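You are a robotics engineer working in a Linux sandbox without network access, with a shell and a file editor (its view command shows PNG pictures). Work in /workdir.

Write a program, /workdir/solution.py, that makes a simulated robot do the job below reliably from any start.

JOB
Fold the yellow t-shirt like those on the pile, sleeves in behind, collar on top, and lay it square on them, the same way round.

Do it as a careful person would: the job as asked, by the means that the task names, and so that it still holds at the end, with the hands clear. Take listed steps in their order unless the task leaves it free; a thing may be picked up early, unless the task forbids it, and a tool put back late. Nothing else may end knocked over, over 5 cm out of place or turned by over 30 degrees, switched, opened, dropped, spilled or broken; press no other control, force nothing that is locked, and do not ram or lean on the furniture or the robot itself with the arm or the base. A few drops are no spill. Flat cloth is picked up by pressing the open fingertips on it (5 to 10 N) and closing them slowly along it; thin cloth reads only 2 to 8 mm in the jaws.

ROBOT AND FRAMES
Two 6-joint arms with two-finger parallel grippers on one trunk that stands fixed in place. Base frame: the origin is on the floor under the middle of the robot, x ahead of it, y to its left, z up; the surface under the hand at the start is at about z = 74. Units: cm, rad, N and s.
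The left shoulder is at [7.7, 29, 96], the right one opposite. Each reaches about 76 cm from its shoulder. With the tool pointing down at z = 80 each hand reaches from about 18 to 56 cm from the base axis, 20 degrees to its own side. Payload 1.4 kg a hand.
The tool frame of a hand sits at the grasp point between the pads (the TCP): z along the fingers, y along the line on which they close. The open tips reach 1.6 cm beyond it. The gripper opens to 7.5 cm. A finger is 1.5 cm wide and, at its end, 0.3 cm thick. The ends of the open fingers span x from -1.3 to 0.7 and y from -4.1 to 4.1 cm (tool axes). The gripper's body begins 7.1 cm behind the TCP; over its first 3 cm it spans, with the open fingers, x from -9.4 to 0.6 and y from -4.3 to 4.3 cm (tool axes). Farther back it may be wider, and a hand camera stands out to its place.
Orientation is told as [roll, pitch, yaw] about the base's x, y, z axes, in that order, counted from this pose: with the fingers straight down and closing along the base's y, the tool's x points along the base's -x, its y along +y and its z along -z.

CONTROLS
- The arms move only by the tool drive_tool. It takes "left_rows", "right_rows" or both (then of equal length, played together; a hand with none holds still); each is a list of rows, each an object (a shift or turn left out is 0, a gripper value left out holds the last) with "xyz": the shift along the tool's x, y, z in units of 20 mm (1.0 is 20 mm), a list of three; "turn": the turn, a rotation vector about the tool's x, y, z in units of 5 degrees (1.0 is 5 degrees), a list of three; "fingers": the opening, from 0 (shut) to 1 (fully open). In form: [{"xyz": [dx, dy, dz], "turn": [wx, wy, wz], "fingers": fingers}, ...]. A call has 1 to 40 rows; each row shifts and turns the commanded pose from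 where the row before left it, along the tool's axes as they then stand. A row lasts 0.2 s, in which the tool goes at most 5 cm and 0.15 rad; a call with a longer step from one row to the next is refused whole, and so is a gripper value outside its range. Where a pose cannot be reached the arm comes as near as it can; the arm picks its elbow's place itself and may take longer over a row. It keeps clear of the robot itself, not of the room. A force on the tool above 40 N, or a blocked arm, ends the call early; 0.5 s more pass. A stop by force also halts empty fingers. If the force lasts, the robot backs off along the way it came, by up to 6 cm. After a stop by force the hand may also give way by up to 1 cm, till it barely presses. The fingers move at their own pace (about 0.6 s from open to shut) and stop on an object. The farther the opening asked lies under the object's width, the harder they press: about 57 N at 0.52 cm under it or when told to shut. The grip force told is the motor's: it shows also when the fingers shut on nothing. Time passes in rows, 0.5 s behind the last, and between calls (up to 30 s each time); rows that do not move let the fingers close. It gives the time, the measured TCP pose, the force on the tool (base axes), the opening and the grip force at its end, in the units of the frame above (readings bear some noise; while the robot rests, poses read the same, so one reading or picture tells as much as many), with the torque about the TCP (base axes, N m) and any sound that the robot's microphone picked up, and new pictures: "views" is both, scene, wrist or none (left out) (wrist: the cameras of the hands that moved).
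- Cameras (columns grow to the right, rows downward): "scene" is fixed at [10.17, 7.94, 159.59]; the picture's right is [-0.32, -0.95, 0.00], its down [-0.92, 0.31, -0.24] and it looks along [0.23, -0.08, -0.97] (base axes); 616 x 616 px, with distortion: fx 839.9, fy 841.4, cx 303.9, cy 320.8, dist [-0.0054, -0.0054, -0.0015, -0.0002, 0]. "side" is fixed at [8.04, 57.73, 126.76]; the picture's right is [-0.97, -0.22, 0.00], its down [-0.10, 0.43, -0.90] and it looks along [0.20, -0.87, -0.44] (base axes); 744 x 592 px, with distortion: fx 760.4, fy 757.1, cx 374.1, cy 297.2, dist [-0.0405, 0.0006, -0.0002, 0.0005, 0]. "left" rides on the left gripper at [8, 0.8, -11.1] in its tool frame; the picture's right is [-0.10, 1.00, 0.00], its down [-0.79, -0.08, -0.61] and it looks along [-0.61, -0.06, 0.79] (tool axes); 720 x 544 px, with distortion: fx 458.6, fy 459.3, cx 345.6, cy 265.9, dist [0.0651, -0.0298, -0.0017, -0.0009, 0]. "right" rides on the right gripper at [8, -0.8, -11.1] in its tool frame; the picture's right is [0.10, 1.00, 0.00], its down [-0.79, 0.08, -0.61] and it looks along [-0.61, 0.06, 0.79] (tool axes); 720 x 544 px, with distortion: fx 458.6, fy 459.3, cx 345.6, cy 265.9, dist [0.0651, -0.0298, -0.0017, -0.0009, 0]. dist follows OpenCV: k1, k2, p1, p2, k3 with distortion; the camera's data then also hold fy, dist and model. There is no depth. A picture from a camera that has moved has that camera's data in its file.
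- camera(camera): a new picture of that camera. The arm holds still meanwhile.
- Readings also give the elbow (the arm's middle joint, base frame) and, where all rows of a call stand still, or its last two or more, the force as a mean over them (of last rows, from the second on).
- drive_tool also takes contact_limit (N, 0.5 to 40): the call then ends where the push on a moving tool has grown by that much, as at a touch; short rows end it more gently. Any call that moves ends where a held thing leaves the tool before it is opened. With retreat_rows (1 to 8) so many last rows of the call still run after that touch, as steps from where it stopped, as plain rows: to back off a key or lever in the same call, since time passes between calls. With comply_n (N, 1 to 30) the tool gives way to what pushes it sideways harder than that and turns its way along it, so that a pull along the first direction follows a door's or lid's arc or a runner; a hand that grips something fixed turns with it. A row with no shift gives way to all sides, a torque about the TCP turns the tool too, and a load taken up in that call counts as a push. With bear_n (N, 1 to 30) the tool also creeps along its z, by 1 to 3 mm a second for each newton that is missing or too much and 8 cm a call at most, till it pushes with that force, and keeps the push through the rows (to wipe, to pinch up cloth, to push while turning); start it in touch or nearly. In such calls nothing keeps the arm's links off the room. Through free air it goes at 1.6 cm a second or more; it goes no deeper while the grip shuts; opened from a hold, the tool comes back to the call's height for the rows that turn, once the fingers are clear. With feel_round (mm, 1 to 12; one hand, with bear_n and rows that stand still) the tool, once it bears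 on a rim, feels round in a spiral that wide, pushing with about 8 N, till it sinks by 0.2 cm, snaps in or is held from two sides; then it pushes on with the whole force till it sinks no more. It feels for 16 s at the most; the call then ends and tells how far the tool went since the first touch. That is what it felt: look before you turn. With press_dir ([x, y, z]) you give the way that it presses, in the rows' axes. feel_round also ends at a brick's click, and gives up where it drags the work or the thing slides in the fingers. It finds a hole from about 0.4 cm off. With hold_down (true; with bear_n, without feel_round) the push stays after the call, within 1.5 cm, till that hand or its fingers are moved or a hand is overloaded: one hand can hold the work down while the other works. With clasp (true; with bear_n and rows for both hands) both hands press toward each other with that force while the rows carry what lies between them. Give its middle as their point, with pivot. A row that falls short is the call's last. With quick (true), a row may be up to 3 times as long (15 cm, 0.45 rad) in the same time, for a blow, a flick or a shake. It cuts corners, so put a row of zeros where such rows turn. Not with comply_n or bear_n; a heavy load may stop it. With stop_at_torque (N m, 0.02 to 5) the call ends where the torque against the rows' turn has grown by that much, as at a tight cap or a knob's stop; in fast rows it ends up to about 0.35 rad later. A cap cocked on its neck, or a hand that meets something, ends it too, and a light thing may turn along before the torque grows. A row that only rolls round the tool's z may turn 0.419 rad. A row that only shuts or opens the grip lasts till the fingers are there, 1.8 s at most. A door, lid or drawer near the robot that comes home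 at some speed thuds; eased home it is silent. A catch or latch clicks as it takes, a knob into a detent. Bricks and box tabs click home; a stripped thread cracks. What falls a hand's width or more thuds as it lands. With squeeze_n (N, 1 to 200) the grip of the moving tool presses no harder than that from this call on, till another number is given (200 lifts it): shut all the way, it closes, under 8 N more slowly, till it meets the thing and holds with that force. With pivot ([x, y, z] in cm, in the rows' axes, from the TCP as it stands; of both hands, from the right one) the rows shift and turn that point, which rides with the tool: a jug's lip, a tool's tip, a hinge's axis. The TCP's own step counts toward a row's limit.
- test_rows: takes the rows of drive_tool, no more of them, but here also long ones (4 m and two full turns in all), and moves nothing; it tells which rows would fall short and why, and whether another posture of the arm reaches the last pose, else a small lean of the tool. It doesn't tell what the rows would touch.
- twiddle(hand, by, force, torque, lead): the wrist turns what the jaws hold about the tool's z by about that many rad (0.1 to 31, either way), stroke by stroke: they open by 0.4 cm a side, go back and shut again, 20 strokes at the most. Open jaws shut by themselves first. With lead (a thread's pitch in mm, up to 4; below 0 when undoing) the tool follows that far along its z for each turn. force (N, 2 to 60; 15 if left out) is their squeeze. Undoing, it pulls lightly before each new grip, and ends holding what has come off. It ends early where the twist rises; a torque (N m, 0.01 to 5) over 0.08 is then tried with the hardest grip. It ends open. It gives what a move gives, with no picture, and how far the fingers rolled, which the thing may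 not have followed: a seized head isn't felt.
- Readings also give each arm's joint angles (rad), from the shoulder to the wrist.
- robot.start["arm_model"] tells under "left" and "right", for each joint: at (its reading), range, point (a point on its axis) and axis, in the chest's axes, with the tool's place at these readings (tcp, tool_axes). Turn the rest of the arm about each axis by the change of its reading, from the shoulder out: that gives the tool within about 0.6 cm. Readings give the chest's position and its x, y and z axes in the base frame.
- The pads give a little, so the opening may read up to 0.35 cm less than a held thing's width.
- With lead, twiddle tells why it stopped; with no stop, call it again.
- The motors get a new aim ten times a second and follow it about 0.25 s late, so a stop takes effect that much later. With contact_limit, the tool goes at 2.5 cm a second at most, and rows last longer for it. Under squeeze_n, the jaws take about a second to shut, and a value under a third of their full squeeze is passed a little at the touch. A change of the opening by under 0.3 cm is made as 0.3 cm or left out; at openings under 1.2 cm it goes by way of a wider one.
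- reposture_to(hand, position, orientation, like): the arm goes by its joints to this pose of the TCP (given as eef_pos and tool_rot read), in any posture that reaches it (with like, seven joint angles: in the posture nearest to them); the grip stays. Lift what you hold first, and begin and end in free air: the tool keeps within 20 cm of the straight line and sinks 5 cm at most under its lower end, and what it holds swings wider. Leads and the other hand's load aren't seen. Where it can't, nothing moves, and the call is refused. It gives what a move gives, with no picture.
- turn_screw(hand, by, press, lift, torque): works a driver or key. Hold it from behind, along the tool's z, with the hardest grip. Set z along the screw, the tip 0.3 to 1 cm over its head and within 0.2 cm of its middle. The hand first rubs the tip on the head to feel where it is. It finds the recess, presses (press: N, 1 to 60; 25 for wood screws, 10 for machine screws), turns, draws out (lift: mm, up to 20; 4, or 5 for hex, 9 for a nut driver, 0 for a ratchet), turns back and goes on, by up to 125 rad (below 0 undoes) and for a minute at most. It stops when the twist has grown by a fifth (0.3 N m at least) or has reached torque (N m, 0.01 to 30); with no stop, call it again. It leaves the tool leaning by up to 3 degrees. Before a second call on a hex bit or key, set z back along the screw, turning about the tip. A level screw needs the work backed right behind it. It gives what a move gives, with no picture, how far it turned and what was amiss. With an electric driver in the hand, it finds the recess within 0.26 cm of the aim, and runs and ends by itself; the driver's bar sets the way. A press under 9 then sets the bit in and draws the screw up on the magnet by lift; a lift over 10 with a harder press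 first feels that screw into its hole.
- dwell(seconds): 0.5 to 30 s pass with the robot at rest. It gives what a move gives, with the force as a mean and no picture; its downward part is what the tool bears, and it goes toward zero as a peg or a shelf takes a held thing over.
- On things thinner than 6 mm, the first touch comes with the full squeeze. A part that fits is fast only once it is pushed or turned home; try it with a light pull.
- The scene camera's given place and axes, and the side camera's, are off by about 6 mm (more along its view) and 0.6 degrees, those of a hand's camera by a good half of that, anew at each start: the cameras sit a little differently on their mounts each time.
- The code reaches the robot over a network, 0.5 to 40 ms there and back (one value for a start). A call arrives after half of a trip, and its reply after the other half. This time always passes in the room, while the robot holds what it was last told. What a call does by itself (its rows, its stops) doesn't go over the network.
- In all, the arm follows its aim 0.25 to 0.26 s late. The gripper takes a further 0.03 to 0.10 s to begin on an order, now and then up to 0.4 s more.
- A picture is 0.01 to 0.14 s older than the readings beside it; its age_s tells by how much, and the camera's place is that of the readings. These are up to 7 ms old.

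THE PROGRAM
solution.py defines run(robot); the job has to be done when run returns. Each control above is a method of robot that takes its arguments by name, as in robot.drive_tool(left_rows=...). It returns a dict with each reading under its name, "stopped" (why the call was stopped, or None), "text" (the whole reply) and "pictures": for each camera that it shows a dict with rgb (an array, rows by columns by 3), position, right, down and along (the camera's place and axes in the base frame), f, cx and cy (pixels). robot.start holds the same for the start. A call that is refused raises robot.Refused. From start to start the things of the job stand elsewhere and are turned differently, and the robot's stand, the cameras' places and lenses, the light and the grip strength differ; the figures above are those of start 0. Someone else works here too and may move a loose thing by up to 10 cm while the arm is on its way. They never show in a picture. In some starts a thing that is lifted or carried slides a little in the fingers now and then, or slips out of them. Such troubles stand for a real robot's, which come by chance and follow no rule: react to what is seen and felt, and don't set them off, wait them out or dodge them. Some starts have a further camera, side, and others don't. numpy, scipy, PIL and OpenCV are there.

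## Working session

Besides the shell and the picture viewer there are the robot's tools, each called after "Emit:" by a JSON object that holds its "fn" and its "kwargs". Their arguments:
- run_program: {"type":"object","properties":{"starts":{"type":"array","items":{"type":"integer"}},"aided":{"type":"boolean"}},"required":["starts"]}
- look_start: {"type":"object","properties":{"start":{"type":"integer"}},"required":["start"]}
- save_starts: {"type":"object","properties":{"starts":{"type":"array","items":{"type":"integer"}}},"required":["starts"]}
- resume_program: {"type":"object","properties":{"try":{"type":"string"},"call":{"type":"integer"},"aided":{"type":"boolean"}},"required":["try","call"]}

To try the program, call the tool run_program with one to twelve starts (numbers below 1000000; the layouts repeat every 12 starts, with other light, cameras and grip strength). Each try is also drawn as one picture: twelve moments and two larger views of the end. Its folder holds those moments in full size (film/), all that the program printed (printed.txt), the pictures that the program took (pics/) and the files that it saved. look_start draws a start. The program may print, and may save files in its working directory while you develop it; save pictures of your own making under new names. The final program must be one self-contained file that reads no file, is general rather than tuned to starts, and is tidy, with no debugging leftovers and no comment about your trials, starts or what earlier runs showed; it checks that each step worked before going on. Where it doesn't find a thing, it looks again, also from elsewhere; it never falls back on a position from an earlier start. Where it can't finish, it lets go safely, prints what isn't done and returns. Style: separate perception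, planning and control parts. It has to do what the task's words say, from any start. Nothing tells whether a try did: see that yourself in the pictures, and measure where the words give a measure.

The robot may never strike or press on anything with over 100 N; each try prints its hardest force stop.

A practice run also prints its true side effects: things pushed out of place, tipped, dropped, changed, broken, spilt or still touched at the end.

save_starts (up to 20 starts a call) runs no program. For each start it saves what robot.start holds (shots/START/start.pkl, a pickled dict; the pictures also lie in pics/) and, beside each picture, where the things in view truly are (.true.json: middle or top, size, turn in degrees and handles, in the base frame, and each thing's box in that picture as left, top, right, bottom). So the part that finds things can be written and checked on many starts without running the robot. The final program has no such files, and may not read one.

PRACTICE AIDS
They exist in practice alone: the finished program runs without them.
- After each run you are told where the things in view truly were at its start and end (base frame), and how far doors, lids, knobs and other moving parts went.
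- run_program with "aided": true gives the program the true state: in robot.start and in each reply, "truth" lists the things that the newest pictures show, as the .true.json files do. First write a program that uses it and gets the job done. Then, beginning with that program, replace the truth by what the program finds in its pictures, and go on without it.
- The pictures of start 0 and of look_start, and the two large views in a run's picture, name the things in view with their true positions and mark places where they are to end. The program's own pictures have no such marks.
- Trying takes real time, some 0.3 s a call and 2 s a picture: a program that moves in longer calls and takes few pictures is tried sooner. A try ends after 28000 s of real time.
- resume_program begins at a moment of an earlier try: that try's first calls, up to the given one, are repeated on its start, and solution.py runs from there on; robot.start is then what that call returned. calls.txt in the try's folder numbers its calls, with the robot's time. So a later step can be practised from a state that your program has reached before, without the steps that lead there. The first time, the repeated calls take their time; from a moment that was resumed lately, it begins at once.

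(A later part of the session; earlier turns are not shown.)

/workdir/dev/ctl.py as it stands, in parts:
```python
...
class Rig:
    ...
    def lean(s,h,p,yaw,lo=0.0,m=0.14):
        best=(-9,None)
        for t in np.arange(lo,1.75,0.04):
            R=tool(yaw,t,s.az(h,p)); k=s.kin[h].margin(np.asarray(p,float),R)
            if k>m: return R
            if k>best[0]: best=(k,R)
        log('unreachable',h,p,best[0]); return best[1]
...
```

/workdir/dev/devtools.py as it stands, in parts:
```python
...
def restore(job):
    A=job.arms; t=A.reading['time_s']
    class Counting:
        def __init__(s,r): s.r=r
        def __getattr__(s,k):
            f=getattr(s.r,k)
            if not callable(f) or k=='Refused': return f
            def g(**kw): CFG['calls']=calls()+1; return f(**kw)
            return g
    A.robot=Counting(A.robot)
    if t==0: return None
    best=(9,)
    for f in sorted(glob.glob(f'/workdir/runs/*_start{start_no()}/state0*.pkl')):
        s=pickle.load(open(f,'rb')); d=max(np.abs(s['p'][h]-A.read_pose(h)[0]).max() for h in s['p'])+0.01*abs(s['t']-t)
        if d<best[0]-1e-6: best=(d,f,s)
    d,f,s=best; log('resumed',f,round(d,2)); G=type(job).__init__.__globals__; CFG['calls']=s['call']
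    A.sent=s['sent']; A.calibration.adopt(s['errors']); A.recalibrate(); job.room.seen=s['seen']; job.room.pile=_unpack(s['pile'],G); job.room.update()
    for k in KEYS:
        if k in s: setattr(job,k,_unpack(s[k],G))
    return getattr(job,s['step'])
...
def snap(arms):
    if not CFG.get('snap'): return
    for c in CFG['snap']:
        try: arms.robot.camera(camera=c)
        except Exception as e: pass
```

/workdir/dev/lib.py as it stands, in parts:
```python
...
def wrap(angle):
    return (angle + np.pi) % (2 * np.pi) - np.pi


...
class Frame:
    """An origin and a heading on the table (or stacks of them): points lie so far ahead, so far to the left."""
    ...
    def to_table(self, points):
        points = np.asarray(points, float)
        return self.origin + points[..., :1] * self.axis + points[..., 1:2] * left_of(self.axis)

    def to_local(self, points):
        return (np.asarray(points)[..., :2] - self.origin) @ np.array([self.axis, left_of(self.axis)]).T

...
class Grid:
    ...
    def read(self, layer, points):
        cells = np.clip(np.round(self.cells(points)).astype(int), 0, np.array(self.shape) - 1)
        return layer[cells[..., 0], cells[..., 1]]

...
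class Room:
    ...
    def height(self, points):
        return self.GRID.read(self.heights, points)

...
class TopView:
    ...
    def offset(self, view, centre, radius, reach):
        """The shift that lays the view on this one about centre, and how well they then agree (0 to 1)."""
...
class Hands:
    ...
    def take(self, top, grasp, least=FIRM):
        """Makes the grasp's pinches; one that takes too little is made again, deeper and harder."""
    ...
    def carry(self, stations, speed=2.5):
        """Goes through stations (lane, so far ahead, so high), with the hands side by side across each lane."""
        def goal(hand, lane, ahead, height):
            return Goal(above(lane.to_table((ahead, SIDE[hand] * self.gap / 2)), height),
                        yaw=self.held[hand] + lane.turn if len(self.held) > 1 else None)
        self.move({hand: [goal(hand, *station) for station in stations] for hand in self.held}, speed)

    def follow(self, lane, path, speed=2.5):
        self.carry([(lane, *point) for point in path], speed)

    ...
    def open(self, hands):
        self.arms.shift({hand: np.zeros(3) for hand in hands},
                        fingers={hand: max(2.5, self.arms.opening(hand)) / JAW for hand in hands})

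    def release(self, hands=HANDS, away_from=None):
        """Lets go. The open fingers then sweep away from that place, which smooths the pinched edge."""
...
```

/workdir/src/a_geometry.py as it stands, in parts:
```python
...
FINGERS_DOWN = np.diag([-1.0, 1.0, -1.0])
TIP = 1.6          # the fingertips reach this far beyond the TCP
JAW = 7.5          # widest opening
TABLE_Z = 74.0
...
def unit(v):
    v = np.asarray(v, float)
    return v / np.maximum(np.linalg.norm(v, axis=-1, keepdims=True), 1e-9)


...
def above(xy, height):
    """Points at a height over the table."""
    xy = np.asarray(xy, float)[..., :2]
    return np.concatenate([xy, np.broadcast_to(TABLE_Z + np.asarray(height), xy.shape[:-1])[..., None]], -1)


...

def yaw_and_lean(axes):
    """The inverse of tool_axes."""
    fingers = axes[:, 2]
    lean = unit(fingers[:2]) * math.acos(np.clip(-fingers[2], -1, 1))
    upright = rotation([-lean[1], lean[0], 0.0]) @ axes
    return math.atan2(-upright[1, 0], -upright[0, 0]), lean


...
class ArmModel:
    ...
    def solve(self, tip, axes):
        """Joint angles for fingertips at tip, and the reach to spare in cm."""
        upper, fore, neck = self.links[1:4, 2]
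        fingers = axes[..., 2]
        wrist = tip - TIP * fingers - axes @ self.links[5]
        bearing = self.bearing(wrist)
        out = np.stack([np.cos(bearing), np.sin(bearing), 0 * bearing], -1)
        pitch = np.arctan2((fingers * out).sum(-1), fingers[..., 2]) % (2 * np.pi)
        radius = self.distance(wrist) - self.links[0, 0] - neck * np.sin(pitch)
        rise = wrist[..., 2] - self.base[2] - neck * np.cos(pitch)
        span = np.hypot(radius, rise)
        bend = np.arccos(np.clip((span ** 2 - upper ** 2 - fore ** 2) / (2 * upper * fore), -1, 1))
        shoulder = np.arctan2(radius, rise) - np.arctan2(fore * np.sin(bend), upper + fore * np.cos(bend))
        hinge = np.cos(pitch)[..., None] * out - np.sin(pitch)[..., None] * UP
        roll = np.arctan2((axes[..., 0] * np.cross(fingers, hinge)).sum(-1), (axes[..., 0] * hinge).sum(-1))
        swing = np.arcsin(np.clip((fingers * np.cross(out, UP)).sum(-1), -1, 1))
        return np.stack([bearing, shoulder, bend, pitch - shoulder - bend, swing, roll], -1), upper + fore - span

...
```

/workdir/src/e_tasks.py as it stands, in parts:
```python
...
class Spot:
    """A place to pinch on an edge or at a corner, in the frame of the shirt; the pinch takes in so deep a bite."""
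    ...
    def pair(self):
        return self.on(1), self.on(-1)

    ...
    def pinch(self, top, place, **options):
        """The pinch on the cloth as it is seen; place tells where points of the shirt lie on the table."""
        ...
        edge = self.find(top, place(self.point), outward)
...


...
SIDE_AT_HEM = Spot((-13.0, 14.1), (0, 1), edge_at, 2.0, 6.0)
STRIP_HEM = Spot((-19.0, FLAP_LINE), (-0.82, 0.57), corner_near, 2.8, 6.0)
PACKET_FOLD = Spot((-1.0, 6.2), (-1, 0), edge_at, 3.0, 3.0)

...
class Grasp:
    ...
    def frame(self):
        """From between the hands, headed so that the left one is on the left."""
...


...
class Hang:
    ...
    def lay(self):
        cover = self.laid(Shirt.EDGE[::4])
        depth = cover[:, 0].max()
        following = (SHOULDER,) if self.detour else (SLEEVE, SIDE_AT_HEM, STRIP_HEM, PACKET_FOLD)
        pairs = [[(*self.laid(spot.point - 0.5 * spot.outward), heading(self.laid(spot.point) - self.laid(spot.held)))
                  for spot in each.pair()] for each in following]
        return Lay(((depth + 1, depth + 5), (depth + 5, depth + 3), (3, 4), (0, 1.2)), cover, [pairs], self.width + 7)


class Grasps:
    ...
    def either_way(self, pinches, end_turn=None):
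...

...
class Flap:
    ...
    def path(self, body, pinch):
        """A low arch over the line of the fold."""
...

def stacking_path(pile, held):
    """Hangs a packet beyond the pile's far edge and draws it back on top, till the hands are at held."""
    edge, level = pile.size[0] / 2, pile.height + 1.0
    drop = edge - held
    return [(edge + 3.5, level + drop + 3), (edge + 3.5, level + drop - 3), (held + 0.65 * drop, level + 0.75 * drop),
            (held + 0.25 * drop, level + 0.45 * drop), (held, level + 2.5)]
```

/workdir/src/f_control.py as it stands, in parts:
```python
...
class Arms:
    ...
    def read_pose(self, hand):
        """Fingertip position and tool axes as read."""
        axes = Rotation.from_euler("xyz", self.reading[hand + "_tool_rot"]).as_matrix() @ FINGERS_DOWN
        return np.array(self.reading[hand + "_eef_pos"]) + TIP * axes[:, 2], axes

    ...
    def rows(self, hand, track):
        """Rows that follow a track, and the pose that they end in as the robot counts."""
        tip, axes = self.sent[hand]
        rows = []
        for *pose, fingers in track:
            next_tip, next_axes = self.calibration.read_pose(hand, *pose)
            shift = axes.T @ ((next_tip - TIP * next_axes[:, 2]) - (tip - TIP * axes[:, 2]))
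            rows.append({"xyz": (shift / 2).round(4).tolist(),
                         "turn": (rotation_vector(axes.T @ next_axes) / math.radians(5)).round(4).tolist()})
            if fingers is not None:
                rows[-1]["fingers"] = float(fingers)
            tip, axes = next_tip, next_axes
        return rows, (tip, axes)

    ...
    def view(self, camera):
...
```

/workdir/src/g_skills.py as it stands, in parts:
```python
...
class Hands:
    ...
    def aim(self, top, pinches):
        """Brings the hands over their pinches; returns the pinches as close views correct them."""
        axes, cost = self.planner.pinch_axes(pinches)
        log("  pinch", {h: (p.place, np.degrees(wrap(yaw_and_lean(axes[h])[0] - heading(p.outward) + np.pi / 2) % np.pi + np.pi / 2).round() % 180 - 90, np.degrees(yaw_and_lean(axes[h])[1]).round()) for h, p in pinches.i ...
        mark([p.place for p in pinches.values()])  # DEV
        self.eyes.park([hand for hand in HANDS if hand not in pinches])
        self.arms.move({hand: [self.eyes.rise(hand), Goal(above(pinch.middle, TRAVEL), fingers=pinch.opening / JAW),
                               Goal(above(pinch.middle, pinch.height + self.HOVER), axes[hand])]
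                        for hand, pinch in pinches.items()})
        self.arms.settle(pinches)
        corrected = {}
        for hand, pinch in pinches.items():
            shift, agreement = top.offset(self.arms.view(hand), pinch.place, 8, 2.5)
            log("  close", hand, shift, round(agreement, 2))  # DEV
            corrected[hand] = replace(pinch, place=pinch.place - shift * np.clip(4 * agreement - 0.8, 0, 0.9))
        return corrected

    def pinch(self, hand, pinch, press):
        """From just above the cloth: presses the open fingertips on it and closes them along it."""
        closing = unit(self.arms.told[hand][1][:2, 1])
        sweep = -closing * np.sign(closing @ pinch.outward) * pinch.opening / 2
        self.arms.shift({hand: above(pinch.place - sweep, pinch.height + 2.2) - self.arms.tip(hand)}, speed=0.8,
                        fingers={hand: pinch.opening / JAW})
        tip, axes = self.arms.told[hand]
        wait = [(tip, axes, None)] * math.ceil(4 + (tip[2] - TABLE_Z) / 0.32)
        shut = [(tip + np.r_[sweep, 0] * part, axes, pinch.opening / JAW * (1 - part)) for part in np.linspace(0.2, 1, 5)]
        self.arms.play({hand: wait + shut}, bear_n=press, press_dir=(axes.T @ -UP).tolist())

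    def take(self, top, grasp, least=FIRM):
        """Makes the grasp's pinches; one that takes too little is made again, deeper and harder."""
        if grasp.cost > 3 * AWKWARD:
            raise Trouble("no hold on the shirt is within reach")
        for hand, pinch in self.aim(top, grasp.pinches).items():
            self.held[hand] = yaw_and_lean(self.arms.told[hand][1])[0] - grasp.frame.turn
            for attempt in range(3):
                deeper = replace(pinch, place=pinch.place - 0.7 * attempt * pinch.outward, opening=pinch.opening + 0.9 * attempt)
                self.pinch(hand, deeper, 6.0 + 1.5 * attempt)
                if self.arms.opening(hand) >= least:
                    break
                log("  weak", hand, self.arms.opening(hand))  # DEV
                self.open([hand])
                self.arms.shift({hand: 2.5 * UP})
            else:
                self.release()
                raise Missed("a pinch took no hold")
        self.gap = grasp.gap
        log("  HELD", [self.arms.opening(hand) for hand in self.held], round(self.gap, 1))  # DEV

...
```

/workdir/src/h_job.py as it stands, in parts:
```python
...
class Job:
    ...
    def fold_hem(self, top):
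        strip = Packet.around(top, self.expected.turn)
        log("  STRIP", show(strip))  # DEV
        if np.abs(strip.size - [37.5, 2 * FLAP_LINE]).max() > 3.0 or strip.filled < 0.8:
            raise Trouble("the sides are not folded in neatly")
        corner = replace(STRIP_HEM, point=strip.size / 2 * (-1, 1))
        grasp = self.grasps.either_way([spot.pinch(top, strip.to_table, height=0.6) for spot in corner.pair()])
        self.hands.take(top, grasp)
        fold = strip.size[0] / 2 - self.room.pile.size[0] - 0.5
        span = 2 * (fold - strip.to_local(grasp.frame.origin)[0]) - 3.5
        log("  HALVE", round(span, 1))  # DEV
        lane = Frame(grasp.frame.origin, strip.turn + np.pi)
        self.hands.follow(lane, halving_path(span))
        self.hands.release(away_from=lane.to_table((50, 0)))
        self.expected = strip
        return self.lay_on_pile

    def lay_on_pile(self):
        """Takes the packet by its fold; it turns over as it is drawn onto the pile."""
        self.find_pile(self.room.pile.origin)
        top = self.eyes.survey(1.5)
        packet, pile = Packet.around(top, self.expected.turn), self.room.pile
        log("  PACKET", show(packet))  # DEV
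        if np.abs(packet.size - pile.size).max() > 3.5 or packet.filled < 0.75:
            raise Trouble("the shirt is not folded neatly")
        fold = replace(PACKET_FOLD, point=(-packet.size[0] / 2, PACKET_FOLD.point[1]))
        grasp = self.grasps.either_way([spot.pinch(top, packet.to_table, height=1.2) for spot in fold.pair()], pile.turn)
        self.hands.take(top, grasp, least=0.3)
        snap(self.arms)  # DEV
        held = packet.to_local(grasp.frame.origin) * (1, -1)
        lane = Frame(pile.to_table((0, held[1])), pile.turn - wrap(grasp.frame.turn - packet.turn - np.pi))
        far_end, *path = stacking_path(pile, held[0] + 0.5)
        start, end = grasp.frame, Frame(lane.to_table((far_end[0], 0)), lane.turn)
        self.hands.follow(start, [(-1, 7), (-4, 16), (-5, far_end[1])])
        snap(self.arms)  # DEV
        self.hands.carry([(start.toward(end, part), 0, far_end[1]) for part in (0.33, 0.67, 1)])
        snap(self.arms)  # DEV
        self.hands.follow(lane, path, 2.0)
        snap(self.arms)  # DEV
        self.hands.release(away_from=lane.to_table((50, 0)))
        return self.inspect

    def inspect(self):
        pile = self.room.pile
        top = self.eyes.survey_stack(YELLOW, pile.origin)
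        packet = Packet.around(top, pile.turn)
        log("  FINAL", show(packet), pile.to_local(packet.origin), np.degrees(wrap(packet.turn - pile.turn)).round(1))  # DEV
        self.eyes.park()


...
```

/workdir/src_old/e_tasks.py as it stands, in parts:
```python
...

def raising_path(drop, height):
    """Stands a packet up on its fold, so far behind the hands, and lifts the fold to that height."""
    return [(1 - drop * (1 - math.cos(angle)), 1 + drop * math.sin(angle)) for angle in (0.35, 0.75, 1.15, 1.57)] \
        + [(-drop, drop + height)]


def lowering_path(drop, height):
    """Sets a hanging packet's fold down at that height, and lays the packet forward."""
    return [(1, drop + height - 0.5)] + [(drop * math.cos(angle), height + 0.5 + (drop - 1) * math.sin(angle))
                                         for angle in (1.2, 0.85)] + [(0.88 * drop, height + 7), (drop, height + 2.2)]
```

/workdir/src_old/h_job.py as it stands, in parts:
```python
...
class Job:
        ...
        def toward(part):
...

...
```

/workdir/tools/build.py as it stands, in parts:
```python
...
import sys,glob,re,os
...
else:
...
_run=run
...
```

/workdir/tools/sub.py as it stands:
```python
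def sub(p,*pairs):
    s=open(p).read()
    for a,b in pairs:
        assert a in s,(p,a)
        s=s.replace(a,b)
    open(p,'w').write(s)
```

View /workdir/v/a.jpg

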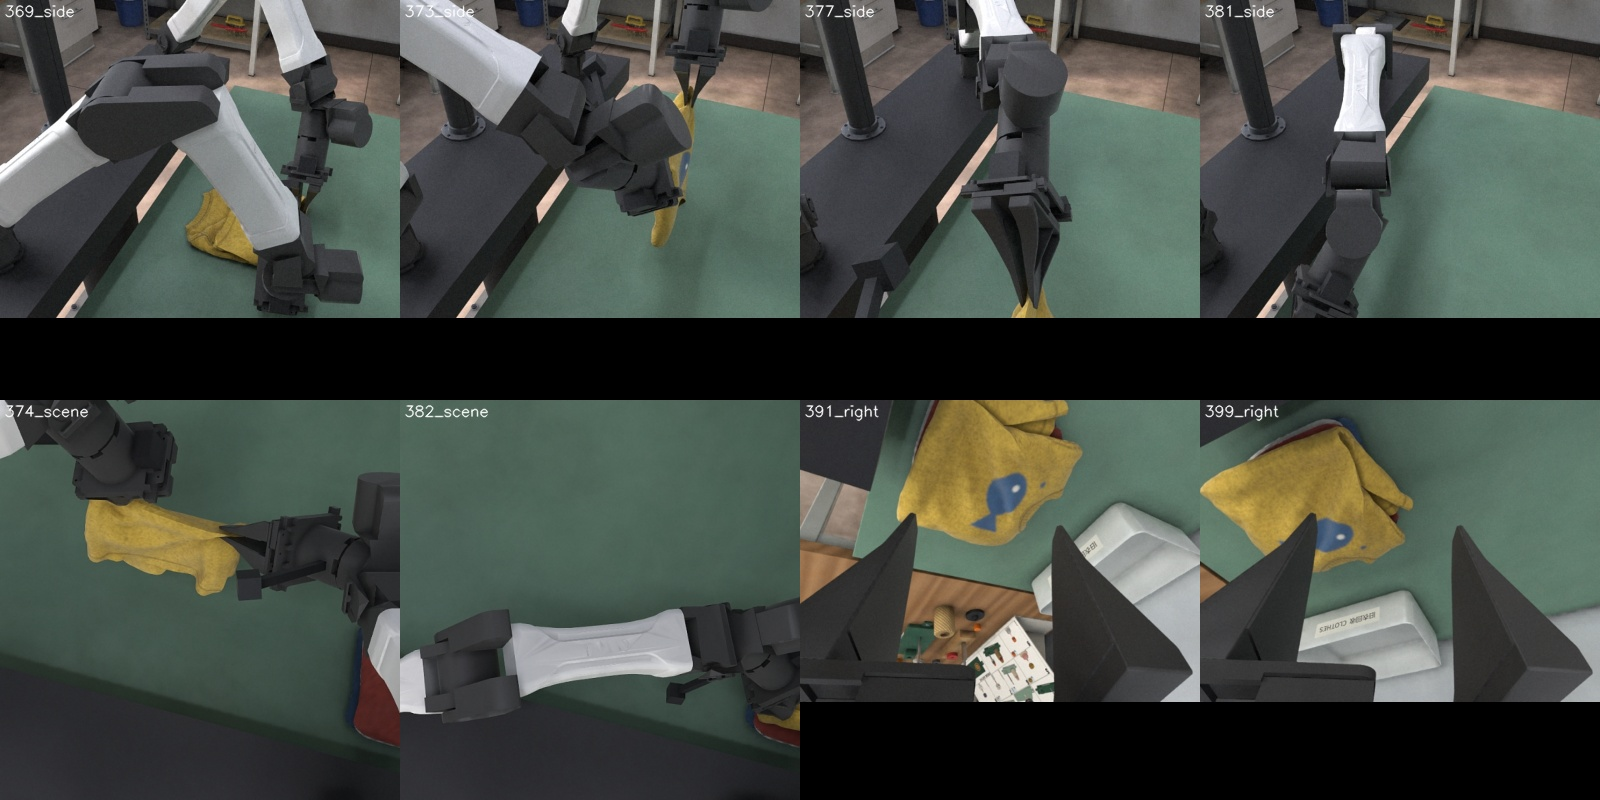

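```bash
cd /workdir && python3 - <<'EOF'
import sys; sys.path.insert(0,'tools')
from sub import sub
s=open('src/e_tasks.py').read()
a=s.index('def stacking_path')
s=s[:a]+'''def raising_path(drop, height):
    """Stands a packet up on its fold, so far ahead of the hands, and lifts the fold to that height."""
    return [(drop * (1 - math.cos(angle)), 1 + drop * math.sin(angle)) for angle in (0.35, 0.75, 1.15, 1.57)] \\
        + [(drop, drop + height)]


def lowering_path(drop, height):
    """Sets a hanging packet's fold down at that height, and lays the packet forward."""
    return [(0, drop + height - 0.5)] + [(drop * math.cos(angle), height + 0.5 + (drop - 1) * math.sin(angle))
                                         for angle in (1.2, 0.85)] + [(0.88 * drop, height + 7), (drop, height + 2.5)]
'''
open('src/e_tasks.py','w').write(s)
sub('src/e_tasks.py',('PACKET_FOLD = Spot((-1.0, 6.2), (-1, 0), edge_at, 3.0, 3.0)','PACKET_END = Spot((17.3, 6.4), (1, 0), edge_at, 3.5, 6.0)'),('STRIP_HEM, PACKET_FOLD)','STRIP_HEM, PACKET_END)'))
s=open('src/h_job.py').read()
a=s.index('        fold = replace(PACKET_FOLD'); b=s.index('    def inspect')
s=s[:a]+'''        end = replace(PACKET_END, point=(packet.size[0] / 2 - 1.5, PACKET_END.point[1]))
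        grasp = self.grasps.either_way([spot.pinch(top, packet.to_table, height=1.2) for spot in end.pair()], pile.turn)
        self.hands.take(top, grasp, least=0.3)
        snap(self.arms)  # DEV
        held = packet.to_local(grasp.frame.origin) * (1, -1)
        drop, level = held[0] + packet.size[0] / 2 + 0.5, pile.height + 1.0
        lane = Frame(pile.to_table(held - [drop - 0.5, 0]), pile.turn - wrap(grasp.frame.turn - packet.turn - np.pi))
        self.hands.follow(grasp.frame, raising_path(drop, level + 3))
        snap(self.arms)  # DEV
        raised = Frame(grasp.frame.to_table((drop, 0)), grasp.frame.turn)
        self.hands.carry([(raised.toward(lane, part), 0, drop + level + 3) for part in (0.33, 0.67, 1)])
        self.hands.follow(lane, lowering_path(drop, level), 2.0)
        self.hands.release(away_from=lane.to_table((-30, 0)))
        return self.inspect

'''+s[b:]
open('src/h_job.py','w').write(s)
sub('src/h_job.py',('[0]) - 3.5','[0]) + 0.7'),("Takes the packet by its fold; it turns over as it is drawn onto the pile.","Takes the packet by its open end and turns it over onto the pile."))
EOF
python3 tools/build.py dev "CFG['max_t']=560; CFG['stop']=('spread',); CFG['snap']=('scene',)"
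```

```text
(no output)
```

Emit:
{"fn": "resume_program", "kwargs": {"try": "052_start5", "call": 230, "aided": true}}

```text
start 5: the program ran to its end; ended at 507 s after 106 calls; force stops 1, the hardest at 40 N; side effects: none; picture: runs/068_start5/film.png
truly, at the start (base frame, cm): yellow t-shirt middle [38.1, -11.4, 76.2], its own corners (two of the hem, then the upper outer ends) [[31.6, -14.7, 75.7], [32.6, -11.6, 74.1], [37.8, -14.3, 74.1], [35.1, -0.2, 74.1]], the middle of its top edge [41.9, -10.6, 74.4], 24% lying open; folded red t-shirt middle [29.7, -39.1, 79.1], turned -88.0 degrees; folded white t-shirt middle [29.7, -39.6, 77.0], turned -87.0 degrees; folded blue t-shirt middle [30.2, -39.1, 75.0], turned -90.0 degrees
truly, at the end (base frame, cm): yellow t-shirt middle [34.8, -1.5, 75.3], its own corners (two of the hem, then the upper outer ends) [[29.5, -0.1, 74.5], [23.9, -6.3, 74.7], [33.2, 1.4, 75.1], [33.6, -3.7, 75.5]], the middle of its top edge [25.4, -0.9, 74.2], 28% lying open; folded red t-shirt middle [29.7, -39.1, 79.1], turned -88.0 degrees; folded blue t-shirt middle [30.2, -39.1, 75.0], turned -90.0 degrees; folded white t-shirt middle [29.7, -39.6, 77.0], turned -87.0 degrees
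```

```bash
cd /workdir; sed -n '/STRIP/,$p' runs/068*/log.txt | cut -c1-200 | grep -v "^t=.*w7\.[45]"; W=400 S=34 C=4 K=2: python3 tools/tops.py 068;  ls runs/068_start5/pics/*.png | xargs -n1 basename | tr '\n' ' '
```

```text
  STRIP (42.9,-0.1,184) size [37.7 18.3] h0.6 fill 0.95 stray 0.6
  pinch {'left': (array([59.1,  6.3]), 0.0, array([ 23., -28.])), 'right': (array([58.5, -5.2]), 0.0, array([24., 41.]))} 1.44
t=436.3 (5s) l:[60.5 8.1 78.5] e[-0.2 0.4 -0.5] 1.7d F[ 5. -2. -2.] w4.07 r:[60.5 -6.7 78.9] e[ 0.2 -0.4 -0.2] 1.7d F[-5. -1. 1.] w4.1  
t=437.0 (0s) l:[60.7 7.9 78.6] e[ 0.  0.3 -0.4] 0.9d F[ 2. -1. -1.] w4.07 r:[60.5 -6.6 78.9] e[ 0.2 -0.4 -0.2] 1.5d F[-5. -1. 0.] w4.1  
  close left [-0.4  0.6] 0.45
  close right [ 0.  -0.6] 0.42
t=438.3 (3s) l:[61.1 7. 77.4] e[0.1 0.2 0.2] 0.6d F[-5. 2. 0.] w4.07  
t=442.9 (10s) l:[61.3 5.2 74.9] e[ 1.9 -0.3 -0.1] 3.6d F[4. 2. 6.] w0.14  
t=444.0 (3s) r:[59.8 -5.8 76.7] e[-0.2 -0.5 -0.3] 1.1d F[-1. -0. 1.] w4.1  
t=448.4 (13s) r:[59.6 -4.4 74.6] e[ 0.3 -0.  0. ] 2.0d F[ 3. -0. 4.] w0.25  
  HELD [0.14, 0.25] 11.5
  HALVE 31.5
t=454.2 (23s) l:[27.2 4.3 75.7] e[ 0.1 0.2 -0.7] 1.6d F[1. 0. 1.] w0.06 r:[27.1 -7.5 77.1] e[-0.7 -0.  0.1] 2.0d F[-1. -1. 1.] w0.25  
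t=455.2 (3s) l:[27.4 4. 75.7] e[ 0.3 -0.1 -0.6] 1.0d F[-0. 2. 1.] w2.55 r:[26.8 -7.6 76.9] e[-0.7 -0. -0.1] 2.0d F[-1. -0. 0.] w2.45  
t=457.6 (6s) l:[24.2 3.6 81.9] e[ 0.4 -0.3 -0.5] 1.4d F[ 0. -0. -2.] w2.55 r:[23.8 -7.8 83.5] e[-0.3 0.3 0.1] 1.7d F[-0. 0. -1.] w2.45  
STEP lay_on_pile t 457.6 call 301
  violation 3.25
  violation 5.04
  violation 9.75
  skipped a view
  T [[29.1, -0.4, 74.6], [23.8, -6.6, 74.9], [32.5, 1.6, 75.1], [33.3, -3.6, 75.5]] [25.0, -1.3, 74.2] 0.28 78.4
  SURVEY 4 area 325 t 474.9 cpu 12 real 189
  PILE (29.5,-39.9,2) size [19.2 17.9] h4.5 fill 0.94 stray 0.3
  violation 0.99
  T [[29.1, -0.4, 74.6], [23.8, -6.6, 74.9], [32.5, 1.6, 75.1], [33.3, -3.6, 75.5]] [25.0, -1.3, 74.2] 0.28 78.4
  SURVEY 5 area 342 t 477.5 cpu 12 real 192
  PACKET (33.5,-0.9,175) size [18.5 20.3] h1.5 fill 0.91 stray 0.6
  pinch {'left': (array([28.8,  6. ]), 0.0, array([ -4., -42.])), 'right': (array([27.2, -6.7]), 0.0, array([ 3., 36.]))} 1.17
t=483.0 (4s) l:[26.2 6.6 79.3] e[-0.2 0.4 -0.4] 1.8d F[-0. 0. 1.] w4.8 r:[24.7 -5.9 80.1] e[-0.1 0.6 0.3] 1.6d F[-1. -1. -0.] w4.8  
t=483.8 (0s) l:[26.5 6.3 79.5] e[ 0.1 0.1 -0.2] 1.1d F[-1. 0. 1.] w4.8 r:[24.7 -6.3 79.9] e[-0.1 0.2 0.2] 1.5d F[-0. -2. 0.] w4.8  
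  close left [-0.6 -1.3] 0.34
  close right [0.1 0. ] 0.41
t=485.1 (3s) l:[26.6 7. 77.3] e[ 0.  0.2 -0.4] 1.3d F[-1. -1. 1.] w4.8  
t=489.9 (12s) l:[29.2 5.6 74.7] e[ 0.2 -1. -0. ] 2.4d F[-2. -0. 7.] w0.28  
  weak left 0.28
t=490.9 (3s) l:[29.2 5.7 74.7] e[ 0.2 -0.9 -0. ] 2.5d F[-2. -0. 6.] w2.46  
t=491.8 (2s) l:[29.3 6.1 76.6] e[ 0.2 -0.4 -0.6] 1.2d F[-1. -0. -3.] w2.48  
t=493.1 (3s) l:[26.7 7.1 77.2] e[-0. -0.1 -0.7] 0.4d F[ 2. -0. -2.] w5.68  
t=498.6 (12s) l:[29.8 6.6 74.7] e[ 0.1 -0.1 -0. ] 0.5d F[-3. 1. 1.] w0.28  
  weak left 0.28
t=499.6 (2s) l:[29.8 6.7 74.6] e[ 0.1 -0. -0.1] 0.7d F[-2. -0. 2.] w2.48  
t=500.5 (2s) l:[30.  6.6 77. ] e[ 0.2 -0.1 -0.2] 0.7d F[-0. 0. -0.] w2.48  
t=501.8 (3s) l:[26.8 7.2 77.4] e[-0.2 0.2 -0.3] 0.3d F[ 1. -0. -1.] w6.62  
t=504.6 (7s) l:[27.2 6.6 74.7] e[0. 0. 0.] 0.0d F[ 1. -0. 2.] w6.62 stopped in row 11 (left hand): the force on the tool passed its limit at 40 N (t 
  TROUBLE a move ended early: stopped in row 11 (left hand): the force on the tool passed its limit at 40 N (the readings are from after the stop); the commanded pose is now the measured one
t=505.3 (3s) l:[27.2 6.6 74.7] e[ 0. -0. 0.] 0.0d F[0. 0. 3.] w6.62  
t=507.1 (3s) l:[27.3 6.5 81.1] e[ 0.1 -0.1 -0. ] 0.8d F[ 0. 0. -2.] w6.62  
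STEP spread t 507.1 call 336
END cpu 13 real 249
269_scene.png 273_right.png 287_left.png 298_scene.png 302_right.png 316_left.png 326_scene.png 330_left.png 331_right.png 347_right.png 351_right.png 355_right.png 358_scene.png 362_left.png 363_right.png 
```

View /workdir/v/a.jpg

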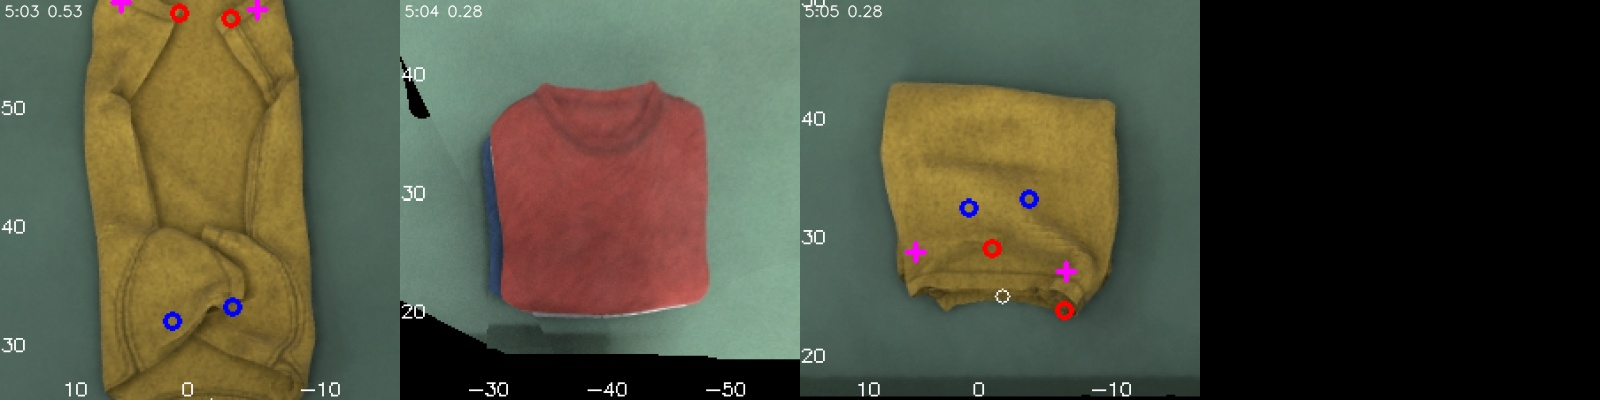

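```bash
cd /workdir && tail -12 runs/068_start5/calls.txt | cut -c1-260; grep -h "close" runs/052_start*/log.txt | sed 's/.*\[//; s/\]//' | python3 -c "
import sys,numpy as np
d=np.array([[float(x) for x in l.split()] for l in sys.stdin]); print(len(d), np.percentile(np.hypot(d[:,0],d[:,1]),[25,50,75,90,97]), np.percentile(d[:,2],[3,10,25,50,75]))"
cd runs/068_start5/pics; python3 /workdir/tools/sheet.py /workdir/v/a.jpg 4 400 330_left.png 331_right.png 362_left.png 363_right.png
```

```text
325 489.9 s drive_tool
326 490.9 s drive_tool
327 491.8 s drive_tool
328 493.1 s drive_tool
329 498.6 s drive_tool
330 499.6 s drive_tool
331 500.5 s drive_tool
332 501.8 s drive_tool
333 504.6 s drive_tool
334 505.3 s drive_tool
335 505.4 s test_rows
336 507.1 s drive_tool
258 [0.14142136 0.35811388 0.6        0.9486833  1.36014705] [0.1871 0.317  0.44   0.53   0.63  ]
```

View /workdir/v/a.jpg

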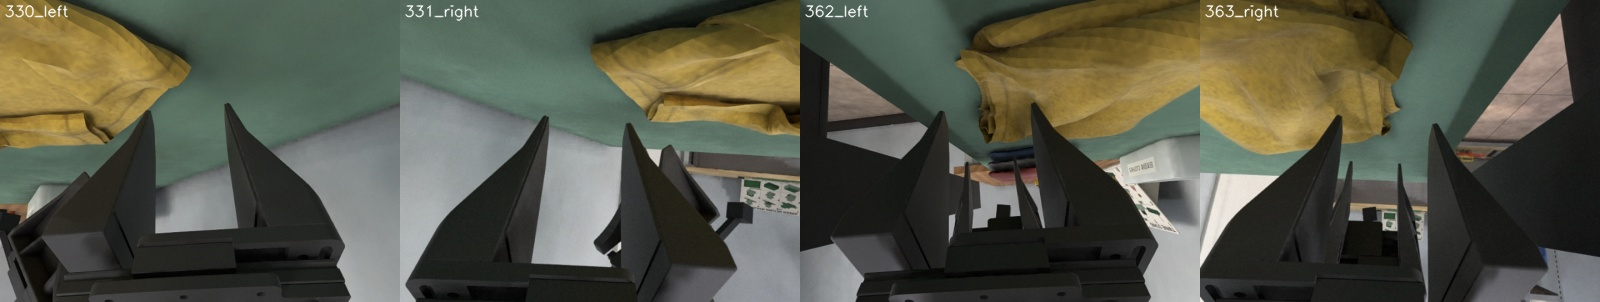

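```bash
cd /workdir && grep -n "TIP" src/*.py | cut -c1-170; python3 - <<'EOF'
import sys; sys.path.insert(0,'tools')
from sub import sub
sub('src/a_geometry.py',('TIP = 1.6          # the fingertips reach this far beyond the TCP\n',''),
('def yaw_and_lean(axes):','''def fingertip(axes):
    """From the TCP to the tip: the part of the fingers' ends that first touches the table, a corner where they lean."""
    return 1.6 * axes[..., 2] - (0.3 + 0.8 * np.clip(2.5 * axes[..., 2:, 0], -1, 1)) * axes[..., 0]


def yaw_and_lean(axes):'''),('wrist = tip - TIP * fingers - axes','wrist = tip - fingertip(axes) - axes'))
sub('src/f_control.py',('+ TIP * axes[:, 2], axes','+ fingertip(axes), axes'),('((next_tip - TIP * next_axes[:, 2]) - (tip - TIP * axes[:, 2]))','((next_tip - fingertip(next_axes)) - (tip - fingertip(axes)))'))
sub('src/g_skills.py',('''            shift, agreement = top.offset(self.arms.view(hand), pinch.place, 8, 2.5)
''','''            view = self.arms.view(hand)
            shift, agreement = top.offset(view, pinch.place, 8, 2.5)
            steepness = unit(view.position - above(pinch.place, 0))[2]
'''),('shift * np.clip(4 * agreement - 0.8, 0, 0.9))','shift * steepness ** 3 * np.clip(4 * agreement - 0.8, 0, 1))'),
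('def pinch(self, hand, pinch, press):','def pinch(self, hand, pinch):'),('bear_n=press,','bear_n=6.0,'),('self.pinch(hand, deeper, 6.0 + 1.5 * attempt)','self.pinch(hand, deeper)'),('deeper and harder','deeper'))
sub('src/e_tasks.py',('PACKET_END = Spot((17.3, 6.4), (1, 0), edge_at, 3.5, 6.0)','PACKET_END = Spot((17.3, 5.8), (1, 0), edge_at, 3.8, 6.0)'),('corner_near, 2.8, 6.0)','corner_near, 3.2, 6.0)'))
sub('src/h_job.py',('[0]) + 0.7','[0]) - 0.3'))
sub('dev/devtools.py',("d=max(np.abs(s['p'][h]-A.read_pose(h)[0]).max() for h in s['p'])+0.01*abs(s['t']-t)","d=max(np.abs(s['p'][h]-A.read_pose(h)[0]).max() for h in s['p'])+0.1*abs(s['t']-t)"),
("    A.sent=s['sent']; A.calibration","    A.sent={h:(v[0]+A.read_pose(h)[0]-s['p'][h],v[1]) for h,v in s['sent'].items()}; A.calibration"))
EOF
grep -n "TIP" src/*.py | cut -c1-170
python3 tools/build.py dev "CFG['max_t']=560; CFG['stop']=('spread',); CFG['snap']=('scene',)"
```

```text
src/a_geometry.py:23:TIP = 1.6          # the fingertips reach this far beyond the TCP
src/a_geometry.py:165:        wrist = tip - TIP * fingers - axes @ self.links[5]
src/e_tasks.py:192:BY_ONE_TIP = Lay(((44, 46), (3, 4), (0, 1.5)), rectangle(-3, 42, 10),
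src/f_control.py:25:        return np.array(self.reading[hand + "_eef_pos"]) + TIP * axes[:, 2], axes
src/f_control.py:45:            shift = axes.T @ ((next_tip - TIP * next_axes[:, 2]) - (tip - TIP * axes[:, 2]))
src/h_job.py:92:        hand_costs = {hand: self.sites.lane(BY_ONE_TIP, [hand], 0)[1] for hand in HANDS}
src/h_job.py:101:        self.lane, self.hands.gap = self.sites.lane(BY_ONE_TIP, self.hands.held, 0)[0], 0.0
src/h_job.py:103:        self.hands.lay(BY_ONE_TIP, Frame(place, 0.0), self.lane)
src/e_tasks.py:192:BY_ONE_TIP = Lay(((44, 46), (3, 4), (0, 1.5)), rectangle(-3, 42, 10),
src/h_job.py:92:        hand_costs = {hand: self.sites.lane(BY_ONE_TIP, [hand], 0)[1] for hand in HANDS}
src/h_job.py:101:        self.lane, self.hands.gap = self.sites.lane(BY_ONE_TIP, self.hands.held, 0)[0], 0.0
src/h_job.py:103:        self.hands.lay(BY_ONE_TIP, Frame(place, 0.0), self.lane)
```

Emit:
{"fn": "resume_program", "kwargs": {"try": "052_start5", "call": 230, "aided": true}}

```text
start 5: the program ran to its end; ended at 544 s after 134 calls; force stops 0; side effects: none; picture: runs/069_start5/film.png
truly, at the start (base frame, cm): yellow t-shirt middle [38.1, -11.4, 76.2], its own corners (two of the hem, then the upper outer ends) [[31.6, -14.7, 75.7], [32.6, -11.6, 74.1], [37.8, -14.3, 74.1], [35.1, -0.2, 74.1]], the middle of its top edge [41.9, -10.6, 74.4], 24% lying open; folded red t-shirt middle [29.7, -39.1, 79.1], turned -88.0 degrees; folded white t-shirt middle [29.7, -39.6, 77.0], turned -87.0 degrees; folded blue t-shirt middle [30.2, -39.1, 75.0], turned -90.0 degrees
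truly, at the end (base frame, cm): yellow t-shirt middle [27.9, -31.2, 79.4], its own corners (two of the hem, then the upper outer ends) [[34.3, -32.7, 81.0], [38.9, -42.3, 82.9], [28.8, -29.1, 76.5], [24.7, -29.6, 79.2]], the middle of its top edge [24.4, -22.6, 74.2], 31% lying open; folded red t-shirt middle [29.7, -39.1, 79.1], turned -88.0 degrees; folded white t-shirt middle [29.7, -39.6, 77.0], turned -87.0 degrees; folded blue t-shirt middle [30.2, -39.1, 75.0], turned -90.0 degrees
```

```bash
cd /workdir; head -1 runs/069*/log.txt; sed -n '/STRIP/,$p' runs/069*/log.txt | cut -c1-200 | grep -v "^t=.*w7\.[45]"; W=400 S=42 C=4 K=2: python3 tools/tops.py 069;  ls runs/069_start5/pics/*.png | xargs -n1 basename | tr '\n' ' '
```

```text
resumed /workdir/runs/053_start5/state0230.pkl 0.09
  STRIP (42.9,-0.5,185) size [38.  17.8] h0.6 fill 0.96 stray 0.9
  pinch {'left': (array([58.8,  7.2]), 0.0, array([ 27., -32.])), 'right': (array([58.9, -4.5]), 0.0, array([24., 42.]))} 1.48
t=455.4 (4s) l:[60.  9.3 78.4] e[-0.3 0.4 -0.4] 2.0d F[ 3. -2. -2.] w4.49 r:[61.9 -5.8 79.2] e[ 0.7 -0.2 0.1] 2.0d F[-3. -1. 1.] w4.49  
t=456.1 (0s) l:[60.7 9. 78.8] e[ 0.4 0.1 -0. ] 0.6d F[ 5. -1. -1.] w4.49 r:[61.3 -5.9 78.9] e[ 0.1 -0.2 -0.3] 0.7d F[-4. -0. 0.] w4.49  
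  close left [-0.4  0.3] 0.31
  close right [ 0.  -0.4] 0.47
t=457.4 (3s) l:[60.7 8.6 77.4] e[0.4 0. 0.5] 0.7d F[-0. 0. 1.] w4.49  
t=461.6 (12s) l:[60.8 6.6 74.6] e[ 2.3 -0.6 -0.1] 5.0d F[4. 1. 5.] w0.21  
t=462.7 (2s) r:[60.5 -5.8 76.7] e[-0.3 -0.5 -0.3] 1.4d F[-0. 0. 1.] w4.49  
t=467.1 (11s) r:[59.9 -4.1 74.2] e[1. 0.1 0. ] 3.4d F[ 3. -1. 5.] w0.28  
  HELD [0.21, 0.28] 11.7
  HALVE 31.0
  violation 0.31
t=473.4 (19s) l:[28.2 4.2 75.3] e[ 0.3 -0.1 -0.7] 1.2d F[1. 1. 3.] w0.2 r:[28.4 -7.3 76.7] e[-0.1 -0. -0.3] 1.5d F[ 0. -0. 1.] w0.27  
t=474.4 (3s) l:[28.3 4. 75.4] e[ 0.4 -0.2 -0.6] 1.3d F[ 0. -1. 2.] w2.49 r:[28.2 -7.3 76.6] e[-0.3 -0.1 -0.4] 0.6d F[-1. -1. 1.] w2.46  
t=476.7 (5s) l:[24.7 3.7 81.6] e[ 0.2 -0.4 -0.6] 1.8d F[ 0. 0. -1.] w2.49 r:[24.9 -7.7 82.8] e[-0.2 0.1 -0.6] 0.9d F[ 1. -0. -2.] w2.46  
STEP lay_on_pile t 476.7 call 315
  violation 3.88
  violation 4.87
  violation 9.28
  skipped a view
  T [[28.0, 0.6, 75.1], [21.2, -6.5, 74.2], [33.9, 0.2, 74.7], [34.7, -4.5, 74.9]] [25.9, -1.2, 74.2] 0.28 80.0
  SURVEY 5 area 315 t 487.0 cpu 10 real 206
  PILE (29.3,-39.5,2) size [18.8 17.7] h5.0 fill 0.94 stray 0.3
  T [[28.0, 0.6, 75.1], [21.2, -6.5, 74.2], [33.9, 0.2, 74.7], [34.7, -4.5, 74.9]] [25.9, -1.2, 74.2] 0.28 80.0
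  SURVEY 6 area 328 t 490.8 cpu 11 real 209
  PACKET (32.0,-1.4,172) size [20.3 18.8] h1.5 fill 0.86 stray 0.2
  pinch {'left': (array([30.1,  4.7]), 0.0, array([ -5., -36.])), 'right': (array([24.8, -6.3]), 30.0, array([-14.,  33.]))} 2.77
t=496.7 (4s) l:[27.2 5.3 79.4] e[-0.3 0.3 -0.3] 1.2d F[ 1. -1. 1.] w5.1 r:[21.5 -6.7 79. ] e[-0.4 -0.4 -0.4] 1.9d F[-0. 0. 1.] w5.1  
t=497.4 (0s) l:[27.6 5. 79.5] e[ 0. -0.1 -0.2] 0.6d F[0. 0. 2.] w5.1 r:[22. -6.4 79. ] e[ 0. -0.1 -0.4] 1.1d F[-1. 0. 0.] w5.1  
  close left [-0.3 -1.2] 0.36
  close right [-0.3  0.3] 0.77
t=498.7 (3s) l:[27.6 5.3 77.3] e[ 0.  0. -0.3] 0.6d F[ 0. -2. 2.] w5.1  
t=503.5 (13s) l:[30.3 4. 74.9] e[ 0.2 -1. -0. ] 2.0d F[-3. 2. 6.] w0.39  
t=504.6 (4s) r:[22.5 -7.6 77.4] e[-0.2 -0.2 -0.4] 1.9d F[-1. -1. 1.] w5.1  
t=509.4 (15s) r:[24.4 -6.2 73.8] e[-0.7 0.3 0. ] 2.8d F[-3. -2. 8.] w0.38  
  HELD [0.39, 0.38] 12.2
t=514.0 (15s) l:[44.1 -2.4 98.2] e[ 0.3 -0.5 -0. ] 2.0d F[-4. 3. -3.] w0.38 r:[ 38.9 -12.7 97.4] e[ 0.2 0.2 -0.6] 1.4d F[ 1. 1. -1.] w0.36  
t=519.1 (16s) l:[ 17.5 -34.9 98.5] e[ 0.3 -0.6 0.2] 2.0d F[-1. 3. -1.] w0.38 r:[ 21.1 -45.6 98. ] e[-0.1 0. -0.2] 0.4d F[-0. 2. -2.] w0.36  
t=522.7 (12s) l:[ 31.1 -28.8 82.4] e[-0.4 0.2 -0.1] 1.2d F[-1. -0. 2.] w0.36 r:[ 35.2 -40.4 82.5] e[-0.3 0.1 -0. ] 0.8d F[0. 0. 1.] w0.35  
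t=523.6 (3s) l:[ 31.3 -29.  82.4] e[-0.2 0. -0.1] 0.7d F[-3. 5. 0.] w2.46 r:[ 35.4 -40.6 82.4] e[-0.1 -0.1 -0.1] 0.6d F[0. 0. 1.] w2.45  
t=526.0 (7s) l:[ 34.6 -27.5 88.2] e[-0. -0.1 -0.7] 0.4d F[-0. 0. -2.] w2.46 r:[ 39.1 -40.  88.3] e[ 0.1 -0.2 -0.6] 0.8d F[ 1. 0. -2.] w2.45  
STEP inspect t 526.0 call 348
  violation 3.87
  violation 4.85
  violation 8.79
  skipped a view
  violation 5.89
  violation 6.74
  violation 9.37
  skipped a view
  T [[34.3, -32.7, 81.0], [38.9, -42.3, 82.9], [28.8, -29.1, 76.5], [24.7, -29.6, 79.2]] [24.4, -22.6, 74.2] 0.31 84.7
  SURVEY 7 area 334 t 541.3 cpu 15 real 312
  FINAL (29.7,-34.1,38) size [15.3 29.3] h7.5 fill 0.74 stray 0.8 [0.6 5.5] 36.0
END cpu 16 real 313
269_scene.png 273_right.png 287_left.png 298_scene.png 302_left.png 312_scene.png 316_right.png 330_left.png 340_scene.png 344_left.png 345_right.png 361_right.png 365_right.png 368_scene.png 372_left.png 373_right.png 378_scene.png 381_scene.png 394_right.png 398_right.png 403_right.png 
```

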